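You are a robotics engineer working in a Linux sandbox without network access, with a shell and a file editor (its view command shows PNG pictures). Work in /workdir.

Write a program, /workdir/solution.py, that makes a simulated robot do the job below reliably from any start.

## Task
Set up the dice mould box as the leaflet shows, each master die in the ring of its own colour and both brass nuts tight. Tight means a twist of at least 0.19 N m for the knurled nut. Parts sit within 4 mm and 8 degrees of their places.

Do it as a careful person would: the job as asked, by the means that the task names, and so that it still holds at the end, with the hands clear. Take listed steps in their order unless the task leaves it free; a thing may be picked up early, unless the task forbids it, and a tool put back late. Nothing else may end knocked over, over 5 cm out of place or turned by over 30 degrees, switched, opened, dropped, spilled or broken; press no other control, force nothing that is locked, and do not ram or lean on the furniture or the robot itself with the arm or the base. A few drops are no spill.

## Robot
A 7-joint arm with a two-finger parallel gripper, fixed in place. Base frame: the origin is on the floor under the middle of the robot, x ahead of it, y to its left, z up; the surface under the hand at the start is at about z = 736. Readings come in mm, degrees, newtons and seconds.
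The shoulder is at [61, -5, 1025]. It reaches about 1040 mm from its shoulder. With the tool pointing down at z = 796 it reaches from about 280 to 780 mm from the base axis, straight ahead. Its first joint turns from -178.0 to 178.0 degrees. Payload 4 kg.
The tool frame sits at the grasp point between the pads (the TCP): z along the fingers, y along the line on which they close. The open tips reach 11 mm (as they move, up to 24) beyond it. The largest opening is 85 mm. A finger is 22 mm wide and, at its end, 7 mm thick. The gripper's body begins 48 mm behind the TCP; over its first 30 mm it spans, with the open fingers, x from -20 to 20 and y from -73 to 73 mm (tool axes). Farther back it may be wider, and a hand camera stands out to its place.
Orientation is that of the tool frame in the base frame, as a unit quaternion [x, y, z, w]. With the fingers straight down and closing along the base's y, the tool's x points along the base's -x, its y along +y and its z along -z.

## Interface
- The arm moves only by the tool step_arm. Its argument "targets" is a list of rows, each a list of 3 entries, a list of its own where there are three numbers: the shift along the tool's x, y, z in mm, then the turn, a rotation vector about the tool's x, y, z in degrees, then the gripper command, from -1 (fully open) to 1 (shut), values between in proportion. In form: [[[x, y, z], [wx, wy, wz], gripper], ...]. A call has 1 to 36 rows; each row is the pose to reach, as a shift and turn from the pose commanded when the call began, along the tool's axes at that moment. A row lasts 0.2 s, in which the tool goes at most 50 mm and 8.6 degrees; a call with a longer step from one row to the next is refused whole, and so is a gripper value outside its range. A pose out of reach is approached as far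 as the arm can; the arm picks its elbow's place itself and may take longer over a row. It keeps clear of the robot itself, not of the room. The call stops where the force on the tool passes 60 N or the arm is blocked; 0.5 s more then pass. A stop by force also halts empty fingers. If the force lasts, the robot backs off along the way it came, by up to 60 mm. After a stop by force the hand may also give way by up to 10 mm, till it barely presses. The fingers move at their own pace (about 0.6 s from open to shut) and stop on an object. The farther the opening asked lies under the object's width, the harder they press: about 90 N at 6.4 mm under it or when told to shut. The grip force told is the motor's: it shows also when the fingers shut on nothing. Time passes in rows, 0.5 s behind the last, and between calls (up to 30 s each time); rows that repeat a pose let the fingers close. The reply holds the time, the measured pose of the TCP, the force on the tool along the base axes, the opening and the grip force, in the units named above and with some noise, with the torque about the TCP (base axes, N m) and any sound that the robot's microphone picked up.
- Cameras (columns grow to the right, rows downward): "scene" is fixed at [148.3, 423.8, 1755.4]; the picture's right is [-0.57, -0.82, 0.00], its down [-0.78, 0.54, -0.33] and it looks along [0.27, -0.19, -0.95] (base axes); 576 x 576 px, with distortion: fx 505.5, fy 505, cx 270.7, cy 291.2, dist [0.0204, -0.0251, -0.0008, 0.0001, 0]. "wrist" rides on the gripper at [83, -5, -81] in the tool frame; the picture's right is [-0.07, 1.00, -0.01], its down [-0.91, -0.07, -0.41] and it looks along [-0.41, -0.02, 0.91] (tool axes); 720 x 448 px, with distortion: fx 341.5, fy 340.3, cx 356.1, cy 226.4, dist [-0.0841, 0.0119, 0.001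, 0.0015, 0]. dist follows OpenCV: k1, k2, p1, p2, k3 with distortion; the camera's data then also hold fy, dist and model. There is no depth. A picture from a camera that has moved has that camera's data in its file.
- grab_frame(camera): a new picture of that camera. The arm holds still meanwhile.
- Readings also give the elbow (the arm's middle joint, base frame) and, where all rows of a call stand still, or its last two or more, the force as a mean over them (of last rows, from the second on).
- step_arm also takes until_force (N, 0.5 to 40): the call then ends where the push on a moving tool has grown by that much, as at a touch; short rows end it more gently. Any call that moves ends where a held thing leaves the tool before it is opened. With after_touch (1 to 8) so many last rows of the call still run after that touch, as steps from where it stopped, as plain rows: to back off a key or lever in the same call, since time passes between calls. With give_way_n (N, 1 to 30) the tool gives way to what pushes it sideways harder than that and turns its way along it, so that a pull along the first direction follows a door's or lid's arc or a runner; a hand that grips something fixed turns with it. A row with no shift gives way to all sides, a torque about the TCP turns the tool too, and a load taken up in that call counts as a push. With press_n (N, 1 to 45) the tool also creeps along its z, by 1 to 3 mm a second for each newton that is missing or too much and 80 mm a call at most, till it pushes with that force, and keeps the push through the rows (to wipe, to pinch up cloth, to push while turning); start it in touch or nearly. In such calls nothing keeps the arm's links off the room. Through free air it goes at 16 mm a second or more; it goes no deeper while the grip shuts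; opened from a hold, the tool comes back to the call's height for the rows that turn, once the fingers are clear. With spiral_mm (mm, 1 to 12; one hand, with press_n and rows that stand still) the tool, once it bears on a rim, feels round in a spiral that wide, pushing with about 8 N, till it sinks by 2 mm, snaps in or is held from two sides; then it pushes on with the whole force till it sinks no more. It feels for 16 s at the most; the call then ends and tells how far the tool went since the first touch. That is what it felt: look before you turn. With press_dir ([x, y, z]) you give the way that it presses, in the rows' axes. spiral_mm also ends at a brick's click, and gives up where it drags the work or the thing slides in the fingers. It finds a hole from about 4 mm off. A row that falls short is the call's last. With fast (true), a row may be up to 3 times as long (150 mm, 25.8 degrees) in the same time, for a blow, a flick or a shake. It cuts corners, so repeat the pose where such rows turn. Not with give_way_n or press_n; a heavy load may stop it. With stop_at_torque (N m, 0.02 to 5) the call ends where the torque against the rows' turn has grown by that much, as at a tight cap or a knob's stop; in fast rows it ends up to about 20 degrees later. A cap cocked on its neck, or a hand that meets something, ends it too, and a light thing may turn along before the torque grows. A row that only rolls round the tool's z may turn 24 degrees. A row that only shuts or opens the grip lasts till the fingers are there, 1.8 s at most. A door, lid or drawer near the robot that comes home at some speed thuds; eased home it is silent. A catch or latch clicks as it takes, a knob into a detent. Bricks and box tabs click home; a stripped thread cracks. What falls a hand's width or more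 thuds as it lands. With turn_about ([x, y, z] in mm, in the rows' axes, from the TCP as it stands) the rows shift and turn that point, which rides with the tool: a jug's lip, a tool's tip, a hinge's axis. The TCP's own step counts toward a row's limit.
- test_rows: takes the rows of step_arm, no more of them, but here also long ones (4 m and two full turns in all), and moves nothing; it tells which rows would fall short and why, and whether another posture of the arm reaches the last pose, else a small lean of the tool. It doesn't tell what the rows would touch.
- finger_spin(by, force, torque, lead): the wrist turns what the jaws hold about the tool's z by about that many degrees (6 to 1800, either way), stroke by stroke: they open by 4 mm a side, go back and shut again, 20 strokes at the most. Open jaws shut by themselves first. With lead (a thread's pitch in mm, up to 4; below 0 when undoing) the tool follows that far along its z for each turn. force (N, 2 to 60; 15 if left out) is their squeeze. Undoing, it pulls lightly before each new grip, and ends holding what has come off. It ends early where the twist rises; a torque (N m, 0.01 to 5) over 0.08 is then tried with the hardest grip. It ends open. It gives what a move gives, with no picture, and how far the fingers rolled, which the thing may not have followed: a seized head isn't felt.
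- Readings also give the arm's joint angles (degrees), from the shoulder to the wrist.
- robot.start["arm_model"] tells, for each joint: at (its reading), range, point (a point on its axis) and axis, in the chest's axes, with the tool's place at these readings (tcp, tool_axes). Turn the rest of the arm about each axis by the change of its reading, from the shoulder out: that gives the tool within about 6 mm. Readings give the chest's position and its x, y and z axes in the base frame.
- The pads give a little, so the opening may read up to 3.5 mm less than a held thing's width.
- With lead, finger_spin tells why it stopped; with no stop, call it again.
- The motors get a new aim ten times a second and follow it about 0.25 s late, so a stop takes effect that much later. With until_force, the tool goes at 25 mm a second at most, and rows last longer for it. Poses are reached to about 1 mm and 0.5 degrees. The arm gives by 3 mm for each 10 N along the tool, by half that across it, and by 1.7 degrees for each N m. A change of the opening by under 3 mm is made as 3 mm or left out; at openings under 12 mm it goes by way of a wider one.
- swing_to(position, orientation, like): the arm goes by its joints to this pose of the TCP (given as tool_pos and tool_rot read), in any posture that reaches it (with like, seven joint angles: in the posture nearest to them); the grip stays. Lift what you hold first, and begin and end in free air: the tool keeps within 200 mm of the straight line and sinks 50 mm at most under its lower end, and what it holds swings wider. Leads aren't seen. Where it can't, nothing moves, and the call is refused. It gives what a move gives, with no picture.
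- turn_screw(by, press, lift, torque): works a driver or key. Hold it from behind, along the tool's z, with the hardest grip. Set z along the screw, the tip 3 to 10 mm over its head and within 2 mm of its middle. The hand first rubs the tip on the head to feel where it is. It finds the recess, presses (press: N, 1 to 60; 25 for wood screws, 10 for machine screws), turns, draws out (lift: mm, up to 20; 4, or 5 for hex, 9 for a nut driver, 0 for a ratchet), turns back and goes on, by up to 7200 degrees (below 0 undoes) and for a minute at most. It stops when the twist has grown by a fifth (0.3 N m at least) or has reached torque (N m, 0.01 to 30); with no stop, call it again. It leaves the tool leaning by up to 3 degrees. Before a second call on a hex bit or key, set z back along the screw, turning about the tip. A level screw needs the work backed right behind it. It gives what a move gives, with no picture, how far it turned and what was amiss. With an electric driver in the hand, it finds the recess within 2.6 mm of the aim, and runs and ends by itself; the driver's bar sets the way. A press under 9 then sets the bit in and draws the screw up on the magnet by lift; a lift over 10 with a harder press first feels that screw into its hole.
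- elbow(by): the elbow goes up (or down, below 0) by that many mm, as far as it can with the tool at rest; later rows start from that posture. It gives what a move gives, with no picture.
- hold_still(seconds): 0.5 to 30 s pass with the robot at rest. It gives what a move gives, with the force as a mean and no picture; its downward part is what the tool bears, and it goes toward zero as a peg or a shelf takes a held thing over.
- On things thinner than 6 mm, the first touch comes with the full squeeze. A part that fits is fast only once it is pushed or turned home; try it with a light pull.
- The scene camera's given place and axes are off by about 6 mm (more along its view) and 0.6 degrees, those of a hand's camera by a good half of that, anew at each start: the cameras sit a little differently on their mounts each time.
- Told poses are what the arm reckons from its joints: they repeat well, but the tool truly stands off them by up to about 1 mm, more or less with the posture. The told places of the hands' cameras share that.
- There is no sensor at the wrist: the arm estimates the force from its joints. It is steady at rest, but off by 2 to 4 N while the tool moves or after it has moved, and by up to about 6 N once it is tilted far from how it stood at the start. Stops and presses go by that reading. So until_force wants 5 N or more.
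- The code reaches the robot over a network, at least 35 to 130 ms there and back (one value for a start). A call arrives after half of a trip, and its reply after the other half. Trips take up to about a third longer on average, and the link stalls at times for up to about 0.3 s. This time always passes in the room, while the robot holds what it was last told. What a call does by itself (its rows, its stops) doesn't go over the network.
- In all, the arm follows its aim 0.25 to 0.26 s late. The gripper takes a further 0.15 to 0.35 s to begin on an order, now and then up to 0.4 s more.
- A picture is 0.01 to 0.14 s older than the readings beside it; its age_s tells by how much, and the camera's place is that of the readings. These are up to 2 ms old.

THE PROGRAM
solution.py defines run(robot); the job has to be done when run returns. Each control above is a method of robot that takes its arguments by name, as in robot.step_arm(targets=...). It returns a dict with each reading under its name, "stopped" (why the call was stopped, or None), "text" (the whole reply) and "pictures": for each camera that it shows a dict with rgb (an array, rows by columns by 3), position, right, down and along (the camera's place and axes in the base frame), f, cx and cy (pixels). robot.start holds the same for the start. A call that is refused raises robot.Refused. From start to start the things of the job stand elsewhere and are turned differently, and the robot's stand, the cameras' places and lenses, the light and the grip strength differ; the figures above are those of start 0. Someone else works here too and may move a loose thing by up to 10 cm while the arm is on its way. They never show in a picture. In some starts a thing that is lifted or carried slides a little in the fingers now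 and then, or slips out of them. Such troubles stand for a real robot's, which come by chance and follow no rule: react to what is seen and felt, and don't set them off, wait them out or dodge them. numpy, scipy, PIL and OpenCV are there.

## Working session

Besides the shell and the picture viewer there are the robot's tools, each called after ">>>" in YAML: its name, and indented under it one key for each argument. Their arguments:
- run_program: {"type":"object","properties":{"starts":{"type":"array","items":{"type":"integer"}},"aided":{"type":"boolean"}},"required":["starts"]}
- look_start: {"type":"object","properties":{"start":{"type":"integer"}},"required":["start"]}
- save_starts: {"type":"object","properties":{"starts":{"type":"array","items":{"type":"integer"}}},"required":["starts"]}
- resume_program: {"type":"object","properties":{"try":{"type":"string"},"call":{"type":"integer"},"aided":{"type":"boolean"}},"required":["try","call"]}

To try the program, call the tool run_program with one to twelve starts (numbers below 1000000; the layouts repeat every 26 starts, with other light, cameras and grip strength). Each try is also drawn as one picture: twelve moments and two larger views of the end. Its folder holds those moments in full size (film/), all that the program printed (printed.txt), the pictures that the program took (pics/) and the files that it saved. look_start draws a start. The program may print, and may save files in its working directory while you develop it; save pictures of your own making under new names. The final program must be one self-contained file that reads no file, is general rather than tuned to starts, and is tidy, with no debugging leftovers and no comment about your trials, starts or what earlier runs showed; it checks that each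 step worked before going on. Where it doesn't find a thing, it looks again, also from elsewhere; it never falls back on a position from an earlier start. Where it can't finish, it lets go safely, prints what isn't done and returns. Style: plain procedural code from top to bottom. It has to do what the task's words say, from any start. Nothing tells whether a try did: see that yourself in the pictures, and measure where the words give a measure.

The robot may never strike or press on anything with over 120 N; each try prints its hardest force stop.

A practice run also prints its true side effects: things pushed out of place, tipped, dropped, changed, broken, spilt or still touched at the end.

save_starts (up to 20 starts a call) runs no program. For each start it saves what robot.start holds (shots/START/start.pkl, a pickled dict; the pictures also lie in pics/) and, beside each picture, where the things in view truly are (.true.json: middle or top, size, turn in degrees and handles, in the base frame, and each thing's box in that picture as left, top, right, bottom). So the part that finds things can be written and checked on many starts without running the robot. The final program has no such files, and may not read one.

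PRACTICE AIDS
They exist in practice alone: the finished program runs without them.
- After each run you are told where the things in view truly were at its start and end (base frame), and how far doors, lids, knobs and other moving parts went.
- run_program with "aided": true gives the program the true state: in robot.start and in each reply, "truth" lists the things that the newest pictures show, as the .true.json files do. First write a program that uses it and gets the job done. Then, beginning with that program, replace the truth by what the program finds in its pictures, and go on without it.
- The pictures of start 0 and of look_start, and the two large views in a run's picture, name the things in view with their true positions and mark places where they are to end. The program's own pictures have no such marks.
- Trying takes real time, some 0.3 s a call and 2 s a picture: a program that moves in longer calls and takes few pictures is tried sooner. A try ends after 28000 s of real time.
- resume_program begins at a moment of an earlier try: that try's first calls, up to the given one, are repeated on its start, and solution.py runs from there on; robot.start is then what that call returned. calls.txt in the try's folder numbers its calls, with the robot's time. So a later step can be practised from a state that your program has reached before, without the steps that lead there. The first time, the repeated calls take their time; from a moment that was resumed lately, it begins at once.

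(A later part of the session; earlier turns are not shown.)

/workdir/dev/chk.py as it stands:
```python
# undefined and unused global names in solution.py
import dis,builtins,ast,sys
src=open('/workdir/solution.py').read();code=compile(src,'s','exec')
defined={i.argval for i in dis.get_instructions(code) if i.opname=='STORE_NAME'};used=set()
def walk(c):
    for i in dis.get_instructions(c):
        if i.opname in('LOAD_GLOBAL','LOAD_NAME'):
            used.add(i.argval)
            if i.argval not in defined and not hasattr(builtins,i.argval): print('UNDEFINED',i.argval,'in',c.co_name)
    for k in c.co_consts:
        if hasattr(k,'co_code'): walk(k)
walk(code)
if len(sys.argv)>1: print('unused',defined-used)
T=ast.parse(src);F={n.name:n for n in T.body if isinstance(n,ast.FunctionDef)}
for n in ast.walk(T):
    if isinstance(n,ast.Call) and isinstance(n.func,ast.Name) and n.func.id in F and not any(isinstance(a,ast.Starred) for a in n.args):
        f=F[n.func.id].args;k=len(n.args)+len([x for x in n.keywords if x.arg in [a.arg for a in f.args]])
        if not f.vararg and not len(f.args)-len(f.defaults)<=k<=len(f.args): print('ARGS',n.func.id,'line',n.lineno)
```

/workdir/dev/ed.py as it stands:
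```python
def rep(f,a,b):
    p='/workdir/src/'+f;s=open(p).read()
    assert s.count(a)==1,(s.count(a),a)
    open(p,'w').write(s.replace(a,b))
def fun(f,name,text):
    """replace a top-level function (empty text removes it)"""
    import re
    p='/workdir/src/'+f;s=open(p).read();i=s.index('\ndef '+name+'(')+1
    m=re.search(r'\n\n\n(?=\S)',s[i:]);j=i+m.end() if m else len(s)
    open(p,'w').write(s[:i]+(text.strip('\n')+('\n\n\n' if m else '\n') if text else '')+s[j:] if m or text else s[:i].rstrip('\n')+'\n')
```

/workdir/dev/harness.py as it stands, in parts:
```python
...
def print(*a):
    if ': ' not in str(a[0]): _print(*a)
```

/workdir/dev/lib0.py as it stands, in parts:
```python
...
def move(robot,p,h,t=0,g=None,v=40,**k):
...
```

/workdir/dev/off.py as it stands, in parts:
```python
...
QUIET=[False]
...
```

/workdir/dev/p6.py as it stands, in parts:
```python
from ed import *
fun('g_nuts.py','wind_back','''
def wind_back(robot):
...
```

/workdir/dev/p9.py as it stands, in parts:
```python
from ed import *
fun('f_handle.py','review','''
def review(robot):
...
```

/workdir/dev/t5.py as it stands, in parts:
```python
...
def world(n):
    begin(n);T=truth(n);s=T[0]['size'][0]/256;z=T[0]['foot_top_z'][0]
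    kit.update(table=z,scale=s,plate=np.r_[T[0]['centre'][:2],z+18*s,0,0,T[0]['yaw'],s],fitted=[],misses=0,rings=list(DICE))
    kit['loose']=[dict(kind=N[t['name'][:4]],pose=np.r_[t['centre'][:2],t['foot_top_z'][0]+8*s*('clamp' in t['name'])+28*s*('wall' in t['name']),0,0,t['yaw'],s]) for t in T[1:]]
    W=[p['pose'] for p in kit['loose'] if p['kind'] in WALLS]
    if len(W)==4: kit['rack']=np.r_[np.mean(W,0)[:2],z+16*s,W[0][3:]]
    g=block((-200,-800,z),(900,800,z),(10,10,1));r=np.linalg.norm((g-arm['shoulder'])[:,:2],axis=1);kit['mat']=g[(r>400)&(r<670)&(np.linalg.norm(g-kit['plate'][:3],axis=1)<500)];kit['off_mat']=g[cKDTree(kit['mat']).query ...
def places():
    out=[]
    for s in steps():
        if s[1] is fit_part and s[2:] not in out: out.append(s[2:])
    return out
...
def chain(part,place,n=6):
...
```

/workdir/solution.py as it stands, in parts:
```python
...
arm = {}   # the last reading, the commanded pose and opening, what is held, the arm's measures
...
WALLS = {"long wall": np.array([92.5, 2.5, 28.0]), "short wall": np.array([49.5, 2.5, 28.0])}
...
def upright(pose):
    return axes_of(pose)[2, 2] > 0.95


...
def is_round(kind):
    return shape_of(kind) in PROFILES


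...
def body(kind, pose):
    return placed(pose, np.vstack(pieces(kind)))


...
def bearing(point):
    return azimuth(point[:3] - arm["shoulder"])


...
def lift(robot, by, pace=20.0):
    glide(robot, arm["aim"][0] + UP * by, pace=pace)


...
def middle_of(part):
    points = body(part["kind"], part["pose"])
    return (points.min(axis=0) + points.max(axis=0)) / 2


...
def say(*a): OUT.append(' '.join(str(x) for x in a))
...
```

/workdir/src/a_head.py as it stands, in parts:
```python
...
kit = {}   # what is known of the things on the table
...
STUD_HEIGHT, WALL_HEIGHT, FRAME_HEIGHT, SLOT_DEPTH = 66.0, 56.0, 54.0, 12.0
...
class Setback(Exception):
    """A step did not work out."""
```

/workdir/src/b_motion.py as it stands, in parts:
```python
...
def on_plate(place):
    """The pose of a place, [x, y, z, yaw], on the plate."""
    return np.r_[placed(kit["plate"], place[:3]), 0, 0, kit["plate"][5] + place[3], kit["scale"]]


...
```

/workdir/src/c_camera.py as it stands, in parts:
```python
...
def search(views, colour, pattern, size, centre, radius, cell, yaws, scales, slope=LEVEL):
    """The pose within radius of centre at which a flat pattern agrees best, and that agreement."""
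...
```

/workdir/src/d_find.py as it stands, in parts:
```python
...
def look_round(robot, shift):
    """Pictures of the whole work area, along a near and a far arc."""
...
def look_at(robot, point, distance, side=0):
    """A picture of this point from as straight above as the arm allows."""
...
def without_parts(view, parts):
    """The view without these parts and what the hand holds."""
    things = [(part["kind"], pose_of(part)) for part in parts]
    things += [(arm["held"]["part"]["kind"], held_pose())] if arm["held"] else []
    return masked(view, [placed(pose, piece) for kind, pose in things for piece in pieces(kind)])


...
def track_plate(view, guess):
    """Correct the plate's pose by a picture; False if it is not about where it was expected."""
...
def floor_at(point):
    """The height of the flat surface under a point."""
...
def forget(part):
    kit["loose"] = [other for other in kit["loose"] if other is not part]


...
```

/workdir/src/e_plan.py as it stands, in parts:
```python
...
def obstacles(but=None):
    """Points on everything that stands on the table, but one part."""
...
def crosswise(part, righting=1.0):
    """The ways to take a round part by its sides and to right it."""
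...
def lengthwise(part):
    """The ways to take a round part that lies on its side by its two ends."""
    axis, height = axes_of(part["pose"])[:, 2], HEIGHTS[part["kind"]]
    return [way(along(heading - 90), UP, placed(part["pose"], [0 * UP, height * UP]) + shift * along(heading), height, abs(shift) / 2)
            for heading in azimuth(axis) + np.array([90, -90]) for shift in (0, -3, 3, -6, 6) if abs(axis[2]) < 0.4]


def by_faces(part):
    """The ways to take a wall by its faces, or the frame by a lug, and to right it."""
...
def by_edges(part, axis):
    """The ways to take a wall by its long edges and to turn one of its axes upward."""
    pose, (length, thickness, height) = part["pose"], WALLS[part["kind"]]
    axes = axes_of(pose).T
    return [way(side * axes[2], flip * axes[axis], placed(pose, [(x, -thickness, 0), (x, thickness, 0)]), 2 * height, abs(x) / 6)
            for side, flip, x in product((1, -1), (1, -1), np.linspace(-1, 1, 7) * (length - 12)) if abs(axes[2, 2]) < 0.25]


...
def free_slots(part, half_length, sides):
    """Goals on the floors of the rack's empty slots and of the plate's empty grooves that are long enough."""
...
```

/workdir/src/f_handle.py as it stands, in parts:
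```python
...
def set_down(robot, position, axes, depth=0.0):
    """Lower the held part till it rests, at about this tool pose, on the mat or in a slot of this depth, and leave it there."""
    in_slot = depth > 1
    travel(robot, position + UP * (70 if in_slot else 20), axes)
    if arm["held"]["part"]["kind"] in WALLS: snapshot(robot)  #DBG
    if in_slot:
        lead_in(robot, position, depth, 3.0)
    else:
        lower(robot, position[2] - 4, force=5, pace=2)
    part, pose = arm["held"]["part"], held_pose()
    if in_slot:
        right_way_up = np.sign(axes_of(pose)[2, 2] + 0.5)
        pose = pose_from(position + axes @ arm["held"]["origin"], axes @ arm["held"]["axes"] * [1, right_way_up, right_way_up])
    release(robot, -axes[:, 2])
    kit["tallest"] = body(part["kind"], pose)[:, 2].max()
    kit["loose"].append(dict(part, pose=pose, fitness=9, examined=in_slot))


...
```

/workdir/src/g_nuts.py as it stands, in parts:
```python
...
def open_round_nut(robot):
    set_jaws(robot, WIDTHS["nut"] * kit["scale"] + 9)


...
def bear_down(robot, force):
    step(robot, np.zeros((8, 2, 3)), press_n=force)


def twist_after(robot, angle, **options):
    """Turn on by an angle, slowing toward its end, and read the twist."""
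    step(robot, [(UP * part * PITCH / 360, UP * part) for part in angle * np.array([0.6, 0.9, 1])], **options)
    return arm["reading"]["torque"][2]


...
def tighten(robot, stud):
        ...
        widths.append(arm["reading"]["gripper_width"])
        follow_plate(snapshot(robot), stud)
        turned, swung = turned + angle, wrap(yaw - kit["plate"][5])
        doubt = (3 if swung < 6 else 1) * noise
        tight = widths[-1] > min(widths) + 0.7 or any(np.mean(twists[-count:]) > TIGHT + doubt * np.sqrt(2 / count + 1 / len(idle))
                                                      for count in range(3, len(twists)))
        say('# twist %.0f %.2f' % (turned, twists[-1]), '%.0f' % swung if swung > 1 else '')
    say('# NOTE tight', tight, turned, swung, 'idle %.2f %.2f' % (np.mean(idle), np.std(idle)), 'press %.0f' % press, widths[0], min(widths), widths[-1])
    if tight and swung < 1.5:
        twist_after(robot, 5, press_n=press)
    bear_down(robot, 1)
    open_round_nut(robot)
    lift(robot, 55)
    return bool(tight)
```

```bash
cd /workdir/dev; cat > _e.py <<'E'
from ed import *
fun('d_find.py','find_plate_again','''
def find_plate_again(robot):
    """Find the plate after it has been moved, by the frame if that covers it: twice near its old place, then over the whole table."""
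    covered = any(part["kind"] == "frame" for part in kit["fitted"])
    colour, pattern, height = (frame_colour, frame_pattern, FRAME_HEIGHT) if covered else (plate_colour, plate_pattern, 0)
    pose, yaws = on_plate([0, 0, height, 0]), kit["plate"][5] + np.arange(-87, 88, 3)
    for side in (0, 60, -60):
        if side < 0:
            pose, _ = search(look_round(robot, 0), colour, pattern, 160, np.r_[kit["middle"][:2], pose[2]], 550, 3, yaws, [kit["scale"]])
        view = look_at(robot, pose[:3], 400, side)
        views = [without_parts(view, [])]
        pose, _ = search(views, colour, pattern, 160, pose[:3], 200, 2.5, yaws, [kit["scale"]])
        pose, _ = search(views, colour, pattern, 160, pose[:3], 8, 1, pose[5] + np.arange(-3, 4), [kit["scale"]])
        if track_plate(view, np.r_[pose[:2], kit["plate"][2:5], pose[5:]]):
            return
    raise Setback("the plate was not found again")
''')
E
python3 _e.py; (python3 t9.py 5 120 0 11 0 > t9a.out & python3 t9.py 6 70 11 15 0 > t9b.out; wait); cut -c1-250 t9a.out t9b.out; cat inj.py
```

```text
8 10 [639. 274.   0. 199.] r630 floor 0 gap 4 FAIL
10 6 [646. -38.   0. 188.] r568 floor 0 gap 13 2:0>0 3:0>0 3:0>0 3:0>0 3:0>0 3:0>0 3:0>0 3:0>0 LOOP
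11 9 [556. -14.   0. 238.] r491 floor 17 gap 16 3:15>15 3:0>0 3:0>0 3:0>0 3:0>0 3:0>0 3:0>0 3:0>0 LOOP
[(('cone', 'FAIL'), 1), (('cone', 'LOOP'), 1), (('cone', 2), 15), (('cone', 3), 19), (('die', 'LOOP'), 1), (('die', 2), 46), (('die', 3), 37)] 128.89717769622803
[(('long wall', 1), 18), (('long wall', 3), 11), (('long wall', 4), 4), (('long wall', 5), 1), (('short wall', 1), 9), (('short wall', 3), 14), (('short wall', 4), 13)] 35.28036689758301


# ---- development: emulated slips
INJ=dict(held=None,due=None,rng=None,n={})
def inject(s,name,k):
    r=s.r;h=arm.get('held')
    if not h or name not in('step_arm','swing_to'): return None
    if INJ['rng'] is None: INJ['rng']=np.random.default_rng(SEED+int(abs(kit['plate'][0])))
    rng=INJ['rng'];clock=arm['reading']['clock']
    if h is not INJ['held']:
        key=len(kit['fitted']);INJ['held']=h;INJ['due']=None
        if not INJ['n'].get(key) and rng.random()<CHANCE.get(shape_of(h['part']['kind']),0): INJ['due']=clock+rng.uniform(*WHEN);INJ['n'][key]=1
    if INJ['due'] is None: return None
    g=float(np.clip(1-arm['opening']/42.5,-1,1));o=float(np.clip(1-(h['width']+9)/42.5,-1,1));p0,R0=tool_pose()
    if name=='step_arm':
        rows=k['targets'];T=max(.2*len(rows),np.linalg.norm(rows[-1][0])/25 if 'until_force' in k else 0)+.6
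        if clock+T<INJ['due']: return None
        i=int(np.clip((INJ['due']-clock)/T,0,.99)*len(rows));rows=(rows+[rows[-1]]*3)[:i+3]
        r.step_arm(**dict(k,targets=[[a,b,o if j>=i else c] for j,(a,b,c) in enumerate(rows)]));s.n+=1
    else:
        p1=np.array(k['position']);R1=Rotation.from_quat(k['orientation']).as_matrix()
        h0,h1=wrap(ht(R0)[0]-bearing(p0)),wrap(ht(R1)[0]-bearing(p1));T=1.2+max(np.linalg.norm(p1-p0)/200,abs(h1-h0)/60)
        if clock+T<INJ['due']: return None
        f=np.clip((INJ['due']-clock)/T,0,1);v=(p1-p0)*min(.05,(1-f)/4);p=p0+(p1-p0)*f-v*2
        R=hand(bearing(p)+h0+f*(h1-h0),ht(R0)[1]+f*(ht(R1)[1]-ht(R0)[1]));j=posture(p,R,2)
        if j is None: return None
        r.swing_to(position=p.tolist(),orientation=Rotation.from_matrix(R).as_quat().tolist(),like=j.tolist())
        r.step_arm(targets=[[(v*j@R).tolist(),[0,0,0],o] for j in (1,2,3,4)]);s.n+=2
    say('# NOTE injected drop of',h['part']['kind'],'in',name)
    return r.step_arm(targets=[[[0,0,0],[0,0,0],g]])
```

```bash
cd /workdir/dev; cat > _e.py <<'E'
from ed import *
fun('e_plan.py','free_spots','''
def free_spots(part, count=4, nearness=0.08):
    """Clear patches of the mat away from the table's edge; nearness tells how much a short way from the part counts."""
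    size = np.linalg.norm(body(part["kind"], part["pose"]) - middle_of(part), axis=1).max()
    room = cKDTree(np.vstack([obstacles(part), kit["off_mat"]])[:, :2]).query(kit["mat"][:, :2])[0]
    merit = np.minimum(room, max(size + 70, 130)) + 2 * np.minimum(room, size + 40) + 0.7 * np.minimum(kit["margins"], 190 + size / 2)
    merit -= nearness * np.linalg.norm(kit["mat"] - part["pose"][:3], axis=1)
    merit -= 0.08 * abs(np.linalg.norm((kit["mat"] - arm["shoulder"])[:, :2], axis=1) - 500)
    spots = []
    for _ in range(count):
        spots.append(kit["mat"][merit.argmax()])
        merit[np.linalg.norm(kit["mat"] - spots[-1], axis=1) < 50] = -np.inf
    return spots
''')
fun('e_plan.py','moves_for','''
def goals_at(spots, sides):
    return [(spot, bearing(spot) + side) for spot in spots for side in sides]


def moves_for(part):
    """The moves that bring a part nearer to standing upright, as penalty, ways to take it and goals.

    A part that lies may first have to be laid across the arm. A wall that lies flat is then stood on end, if possible
    in a slot, to be taken by its faces.
    """
    kind, roomy = part["kind"], free_spots(part)
    spots = free_spots(part, 2, 0.2) + roomy if is_round(kind) else roomy
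    ahead, aside = goals_at(spots, (0, -30, 30)), goals_at(spots, (-65, 65, -95, 95, -120, 120, -150, 150))
    across = goals_at(roomy, (-90, 90))
    if is_round(kind):
        moves = [(0, crosswise(part), ahead + aside), (6, crosswise(part, 0.88), ahead + aside), (14, crosswise(part, 0), across),
                 (20, lengthwise(part), goals_at(roomy, [0]))]
    else:
        moves = [(12, by_faces(part), aside)]
    if kind in WALLS:
        moves += [(0, by_faces(part), free_slots(part, WALLS[kind][0], (0, 180))), (60, by_edges(part, 1), across)]
        if part["pose"][2] < kit["table"] + 4:
            moves += [(20, by_edges(part, 0), free_slots(part, 0, (-90, 90))), (45, by_edges(part, 0), ahead + aside)]
    return moves[:1] if upright(part["pose"]) else sorted(moves, key=lambda move: move[0])
''')
E
python3 _e.py; (python3 t9.py 5 120 0 11 0 > t9a.out & python3 t9.py 7 100 16 18 0 > t9b.out; wait); cut -c1-250 t9a.out t9b.out
cat > clean.py <<'E'
# builds the final solution.py from src/ without the debugging lines
import glob,re
src=''.join(open(f).read() for f in sorted(glob.glob('/workdir/src/[a-z]_*.py')))
out=[l for l in src.split('\n') if not re.match(r'\s*say\(',l) and not l.rstrip().endswith('#DBG')]
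s='\n'.join(out).rstrip('\n')+'\n';assert 'say(' not in s and 'DBG' not in s
open('/workdir/solution.py','w').write(s)
E
python3 clean.py; python3 chk.py u; python3 -m pyflakes ../solution.py 2>&1 | head; wc ../solution.py; awk '{print length}' ../solution.py | sort -n | tail -3
```

```text
8 10 [639. 274.   0. 199.] r630 floor 0 gap 4 FAIL
10 6 [646. -38.   0. 188.] r568 floor 0 gap 13 2:0>0 3:0>0 3:0>0 3:0>0 3:0>0 3:0>0 3:0>0 3:0>0 LOOP
11 9 [556. -14.   0. 238.] r491 floor 17 gap 16 3:15>15 3:0>0 3:0>0 3:0>0 3:0>0 3:0>0 3:0>0 3:0>0 LOOP
[(('cone', 'FAIL'), 1), (('cone', 'LOOP'), 1), (('cone', 2), 15), (('cone', 3), 19), (('die', 'LOOP'), 1), (('die', 2), 46), (('die', 3), 36), (('die', 4), 1)] 142.83321356773376
[(('nut', 2), 58), (('nut', 3), 19), (('nut', 4), 14), (('nut', 5), 8), (('nut', 6), 1)] 207.53027534484863
unused {'run', '__doc__'}
python3.13: No module named pyflakes
 1774 11547 88533 ../solution.py
143
144
146
```

```bash
cd /workdir/dev; sed -n '1,/if __name__/p' t5.py | cut -c1-260; cat > u2.py <<'E'
exec(open('/workdir/dev/t5.py').read().split("if __name__")[0])
for n,k,xy,yaw in ((10,6,(646,-38),188),(11,9,(556,-14),238)):
    world(n);s=kit['scale'];S=places()
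    for i,(kind,place) in enumerate(S[:k+1]):
        P=[p for p in kit['loose'] if p['kind']==kind]
        if P: forget(P[-1])
        if i<k: kit['fitted'].append(dict(kind=kind,place=place))
    pose=np.r_[xy,0,0,90,yaw,s];pose[2]=floor_at(pose)-body(kind,pose)[:,2].min()
    part=dict(kind=kind,pose=pose);kit['loose'].append(part);QUIET[0]=False
    print(chain(part,place,2),part['pose'],arm['shoulder'])
    for p in free_spots(part): print(p,np.linalg.norm((p-arm['shoulder'])[:2]),cKDTree(obstacles(part)[:,:2]).query(p[:2])[0],bearing(p))
E
python3 u2.py
```

```text
from off import *
import off
QUIET[0]=True
N={'four':'red','six-':'orange','eigh':'yellow','ten-':'green','perc':'pink','twel':'blue','twen':'purple','regi':'cone','shor':'short wall','long':'long wall','clam':'frame','knur':'nut'}
exec(open('/workdir/src/z_run.py').read())
def world(n):
    begin(n);T=truth(n);s=T[0]['size'][0]/256;z=T[0]['foot_top_z'][0]
    kit.update(table=z,scale=s,plate=np.r_[T[0]['centre'][:2],z+18*s,0,0,T[0]['yaw'],s],fitted=[],misses=0,rings=list(DICE))
    kit['loose']=[dict(kind=N[t['name'][:4]],pose=np.r_[t['centre'][:2],t['foot_top_z'][0]+8*s*('clamp' in t['name'])+28*s*('wall' in t['name']),0,0,t['yaw'],s]) for t in T[1:]]
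    W=[p['pose'] for p in kit['loose'] if p['kind'] in WALLS]
    if len(W)==4: kit['rack']=np.r_[np.mean(W,0)[:2],z+16*s,W[0][3:]]
    g=block((-200,-800,z),(900,800,z),(10,10,1));r=np.linalg.norm((g-arm['shoulder'])[:,:2],axis=1);kit['mat']=g[(r>400)&(r<670)&(np.linalg.norm(g-kit['plate'][:3],axis=1)<500)];kit['off_mat']=g[cKDTree(kit['mat']).query(g)[0]>70];kit['margins']=np.linalg.norm
def places():
    out=[]
    for s in steps():
        if s[1] is fit_part and s[2:] not in out: out.append(s[2:])
    return out
class Got(Exception): pass
def decide(part,place):
    "what fit_part would do: ('fit'|'move'|'drag'|'fail', grip)"
    off.choose=lambda r,k:part
    def take(r,p,g): raise Got('move' if sys._getframe(1).f_code.co_name=='rearrange' else 'fit',g)
    def drag(r,p): raise Got('drag',plan_dragging(p))
    off.take=take;off.drag=drag
    try: fit_part(None,part['kind'],place)
    except Got as e: return e.args
    except Setback: return 'fail',None
def chain(part,place,n=6):
    out=[]
    for j in range(n):
        what,g=decide(part,place)
        if what=='fail': return out+['FAIL']
        if what=='drag':
            part['pose']=part['pose'].copy();part['pose'][:3]+=g[2];part['pose'][2]+=floor_at(middle_of(part))-body(part['kind'],part['pose'])[:,2].min();out.append('drag');continue
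        out.append('%d:%d>%d'%(g['cost'],round(ht(g['axes'])[1]),round(g['last_tilt']))+('S' if what!='fit' and g['point'][2]>kit['table']+1 else ''))
        if what=='fit': return out
        R=hand(g['heading'],g['last_tilt'])@g['hold']
        if part['kind'] in WALLS and R[2,2]<-.5: R=R@np.diag([1,-1,-1])
        part['pose']=pose_from(g['point']+UP*g['rise'],R)
    return out+['LOOP']
if __name__=='__main__':
# plan red inf 
# plan red inf 
# plan red inf 
# plan red 2.4 44.0 0.0 [650.  40. 748.] 3.9 [-82.   0.   0.]
# plan red inf 
# plan red 14.4 32.1 64.2 [300. 470. 748.] 157.9 [-86.13 -15.     0.  ]
# plan red 4.0 32.1 0.0 [650.  40. 748.] -86.1 [-86.13   0.     0.  ]
['2:0>0', '3:0>0', 'LOOP'] [650.    40.   758.53   0.    90.   -86.13   0.96] [  60.     0.1 1024.7]
[650.  40. 748.] 591.3476219619049 106.87660803133073 3.868857675205422
[600.  40. 748.] 541.4720768423798 94.67088640988051 4.2258422265178694
[700.  40. 748.] 641.242551613662 113.53791039726727 3.567416657268514
[300. 470. 748.] 527.6419335117329 131.15210295645676 62.94446464172029
# plan cone inf 
# plan cone 28.6 22.6 -39.2 [470. 320. 731.] 8.0 [58. 40.  0.]
# plan cone 29.9 22.6 35.0 [470. 320. 731.] -52.0 [58. 35.  0.]
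# plan cone 3.2 32.3 5.0 [470. 320. 731.] 38.0 [-32.   5.   0.]
# plan cone 34.0 22.6 65.0 [480. 370. 731.] -23.6 [-52.04 -25.     0.  ]
# plan cone 19.1 22.6 -39.2 [470. 320. 731.] 8.0 [127.96  40.     0.  ]
# plan cone 4.0 22.6 0.0 [470. 320. 731.] -52.0 [-52.04   0.     0.  ]
['3:5>5', '3:0>0', 'LOOP'] [470.   320.   736.81  -0.    90.   -52.04   0.97] [  60.     0.1 1024.7]
[470. 320. 731.] 520.0346238472973 130.76823085405104 37.96291834561477
[430. 360. 731.] 516.1666494456998 178.74718516859554 44.20721956121656
[480. 370. 731.] 559.6659807420851 177.25186404953877 41.370833499037424
[520. 340. 731.] 571.9545523903101 139.01823971484797 36.461178522876686
```

```bash
cd /workdir/dev; cat > _e.py <<'E'
from ed import *
rep('e_plan.py','''    in a slot, to be taken by its faces.
    """
    kind, roomy = part["kind"], free_spots(part)
''','''    in a slot, to be taken by its faces. Such detours cost more each time that the part has been moved.
    """
    kind, roomy, detour = part["kind"], free_spots(part), 8 * part.get("moves", 0)
''')
rep('e_plan.py','''    across = goals_at(roomy, (-90, 90))
''','''    across = goals_at([spot for spot in roomy if not detour or np.linalg.norm(spot - middle_of(part)) > 30], (-90, 90))
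''')
rep('e_plan.py','''(6, crosswise(part, 0.88), ahead + aside), (14, crosswise(part, 0), across),
                 (20, lengthwise(part), goals_at(roomy, [0]))]''','''(6, crosswise(part, 0.88), ahead + aside),
                 (14 + detour, crosswise(part, 0), across), (20 + detour, lengthwise(part), goals_at(roomy, [0]))]''')
rep('e_plan.py','(60, by_edges(part, 1), across)','(60 + detour, by_edges(part, 1), across)')
rep('f_handle.py','dict(part, pose=pose, fitness=9, examined=in_slot)','dict(part, pose=pose, fitness=9, examined=in_slot, moves=part.get("moves", 0) + 1)')
E
python3 _e.py; sed -i "s/^        part\['pose'\]=pose_from(g\['point'\]+UP\*g\['rise'\],R)/&;part['moves']=part.get('moves',0)+1/" t5.py; python3 u2.py | grep LOOP; (python3 t9.py 5 300 0 11 0 > t9a.out & (python3 t9.py 7 100 16 18 0; python3 t9.py 8 300 11 15 0) > t9b.out; wait); cut -c1-300 t9a.out t9b.out
```

```text
['2:0>0', '14:-15>64', 'LOOP'] [300.   470.   749.7    0.    10.8  157.94   0.96] [  60.     0.1 1024.7]
['3:5>5', '19:40>-39', 'LOOP'] [ 470.    320.    731.98    0.     10.8  -172.04    0.97] [  60.     0.1 1024.7]
8 10 [639. 274.   0. 199.] r630 floor 0 gap 4 FAIL
[(('cone', 'FAIL'), 1), (('cone', 2), 54), (('cone', 3), 48), (('cone', 4), 2), (('die', 2), 111), (('die', 3), 83), (('die', 4), 1)] 270.48113226890564
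[(('nut', 2), 58), (('nut', 3), 19), (('nut', 4), 14), (('nut', 5), 8), (('nut', 6), 1)] 199.5010004043579
[(('long wall', 1), 64), (('long wall', 2), 1), (('long wall', 3), 59), (('long wall', 4), 26), (('long wall', 5), 1), (('long wall', 6), 1), (('long wall', 8), 1), (('short wall', 1), 48), (('short wall', 3), 43), (('short wall', 4), 56)] 152.0022325515747
```

```bash
cd /workdir/dev; cat > _e.py <<'E'
from ed import *
rep('g_nuts.py','''    if tight and swung < 1.5:
        twist_after(robot, 5, press_n=press)
    bear_down(robot, 1)
    open_round_nut(robot)
    lift(robot, 55)
''','''    if tight and swung < 1.5:
        twists.append(twist_after(robot, 5, press_n=press) - np.mean(idle))
    bear_down(robot, 1)
    open_round_nut(robot)
    lift(robot, 55)
    if tight:
        print(f"The {'first' if stud[0] > 0 else 'second'} nut bears a twist of {np.mean(twists[1:][-3:]):.2f} N m.")
''')
E
python3 _e.py; python3 clean.py; python3 chk.py u; cd ..; rm -rf src_bak6; cp -r src src_bak6; cp solution.py dev/final_a.py; grep -n "open(\|pickle\|#.*start\b" solution.py
```

```text
unused {'run', '__doc__'}
```

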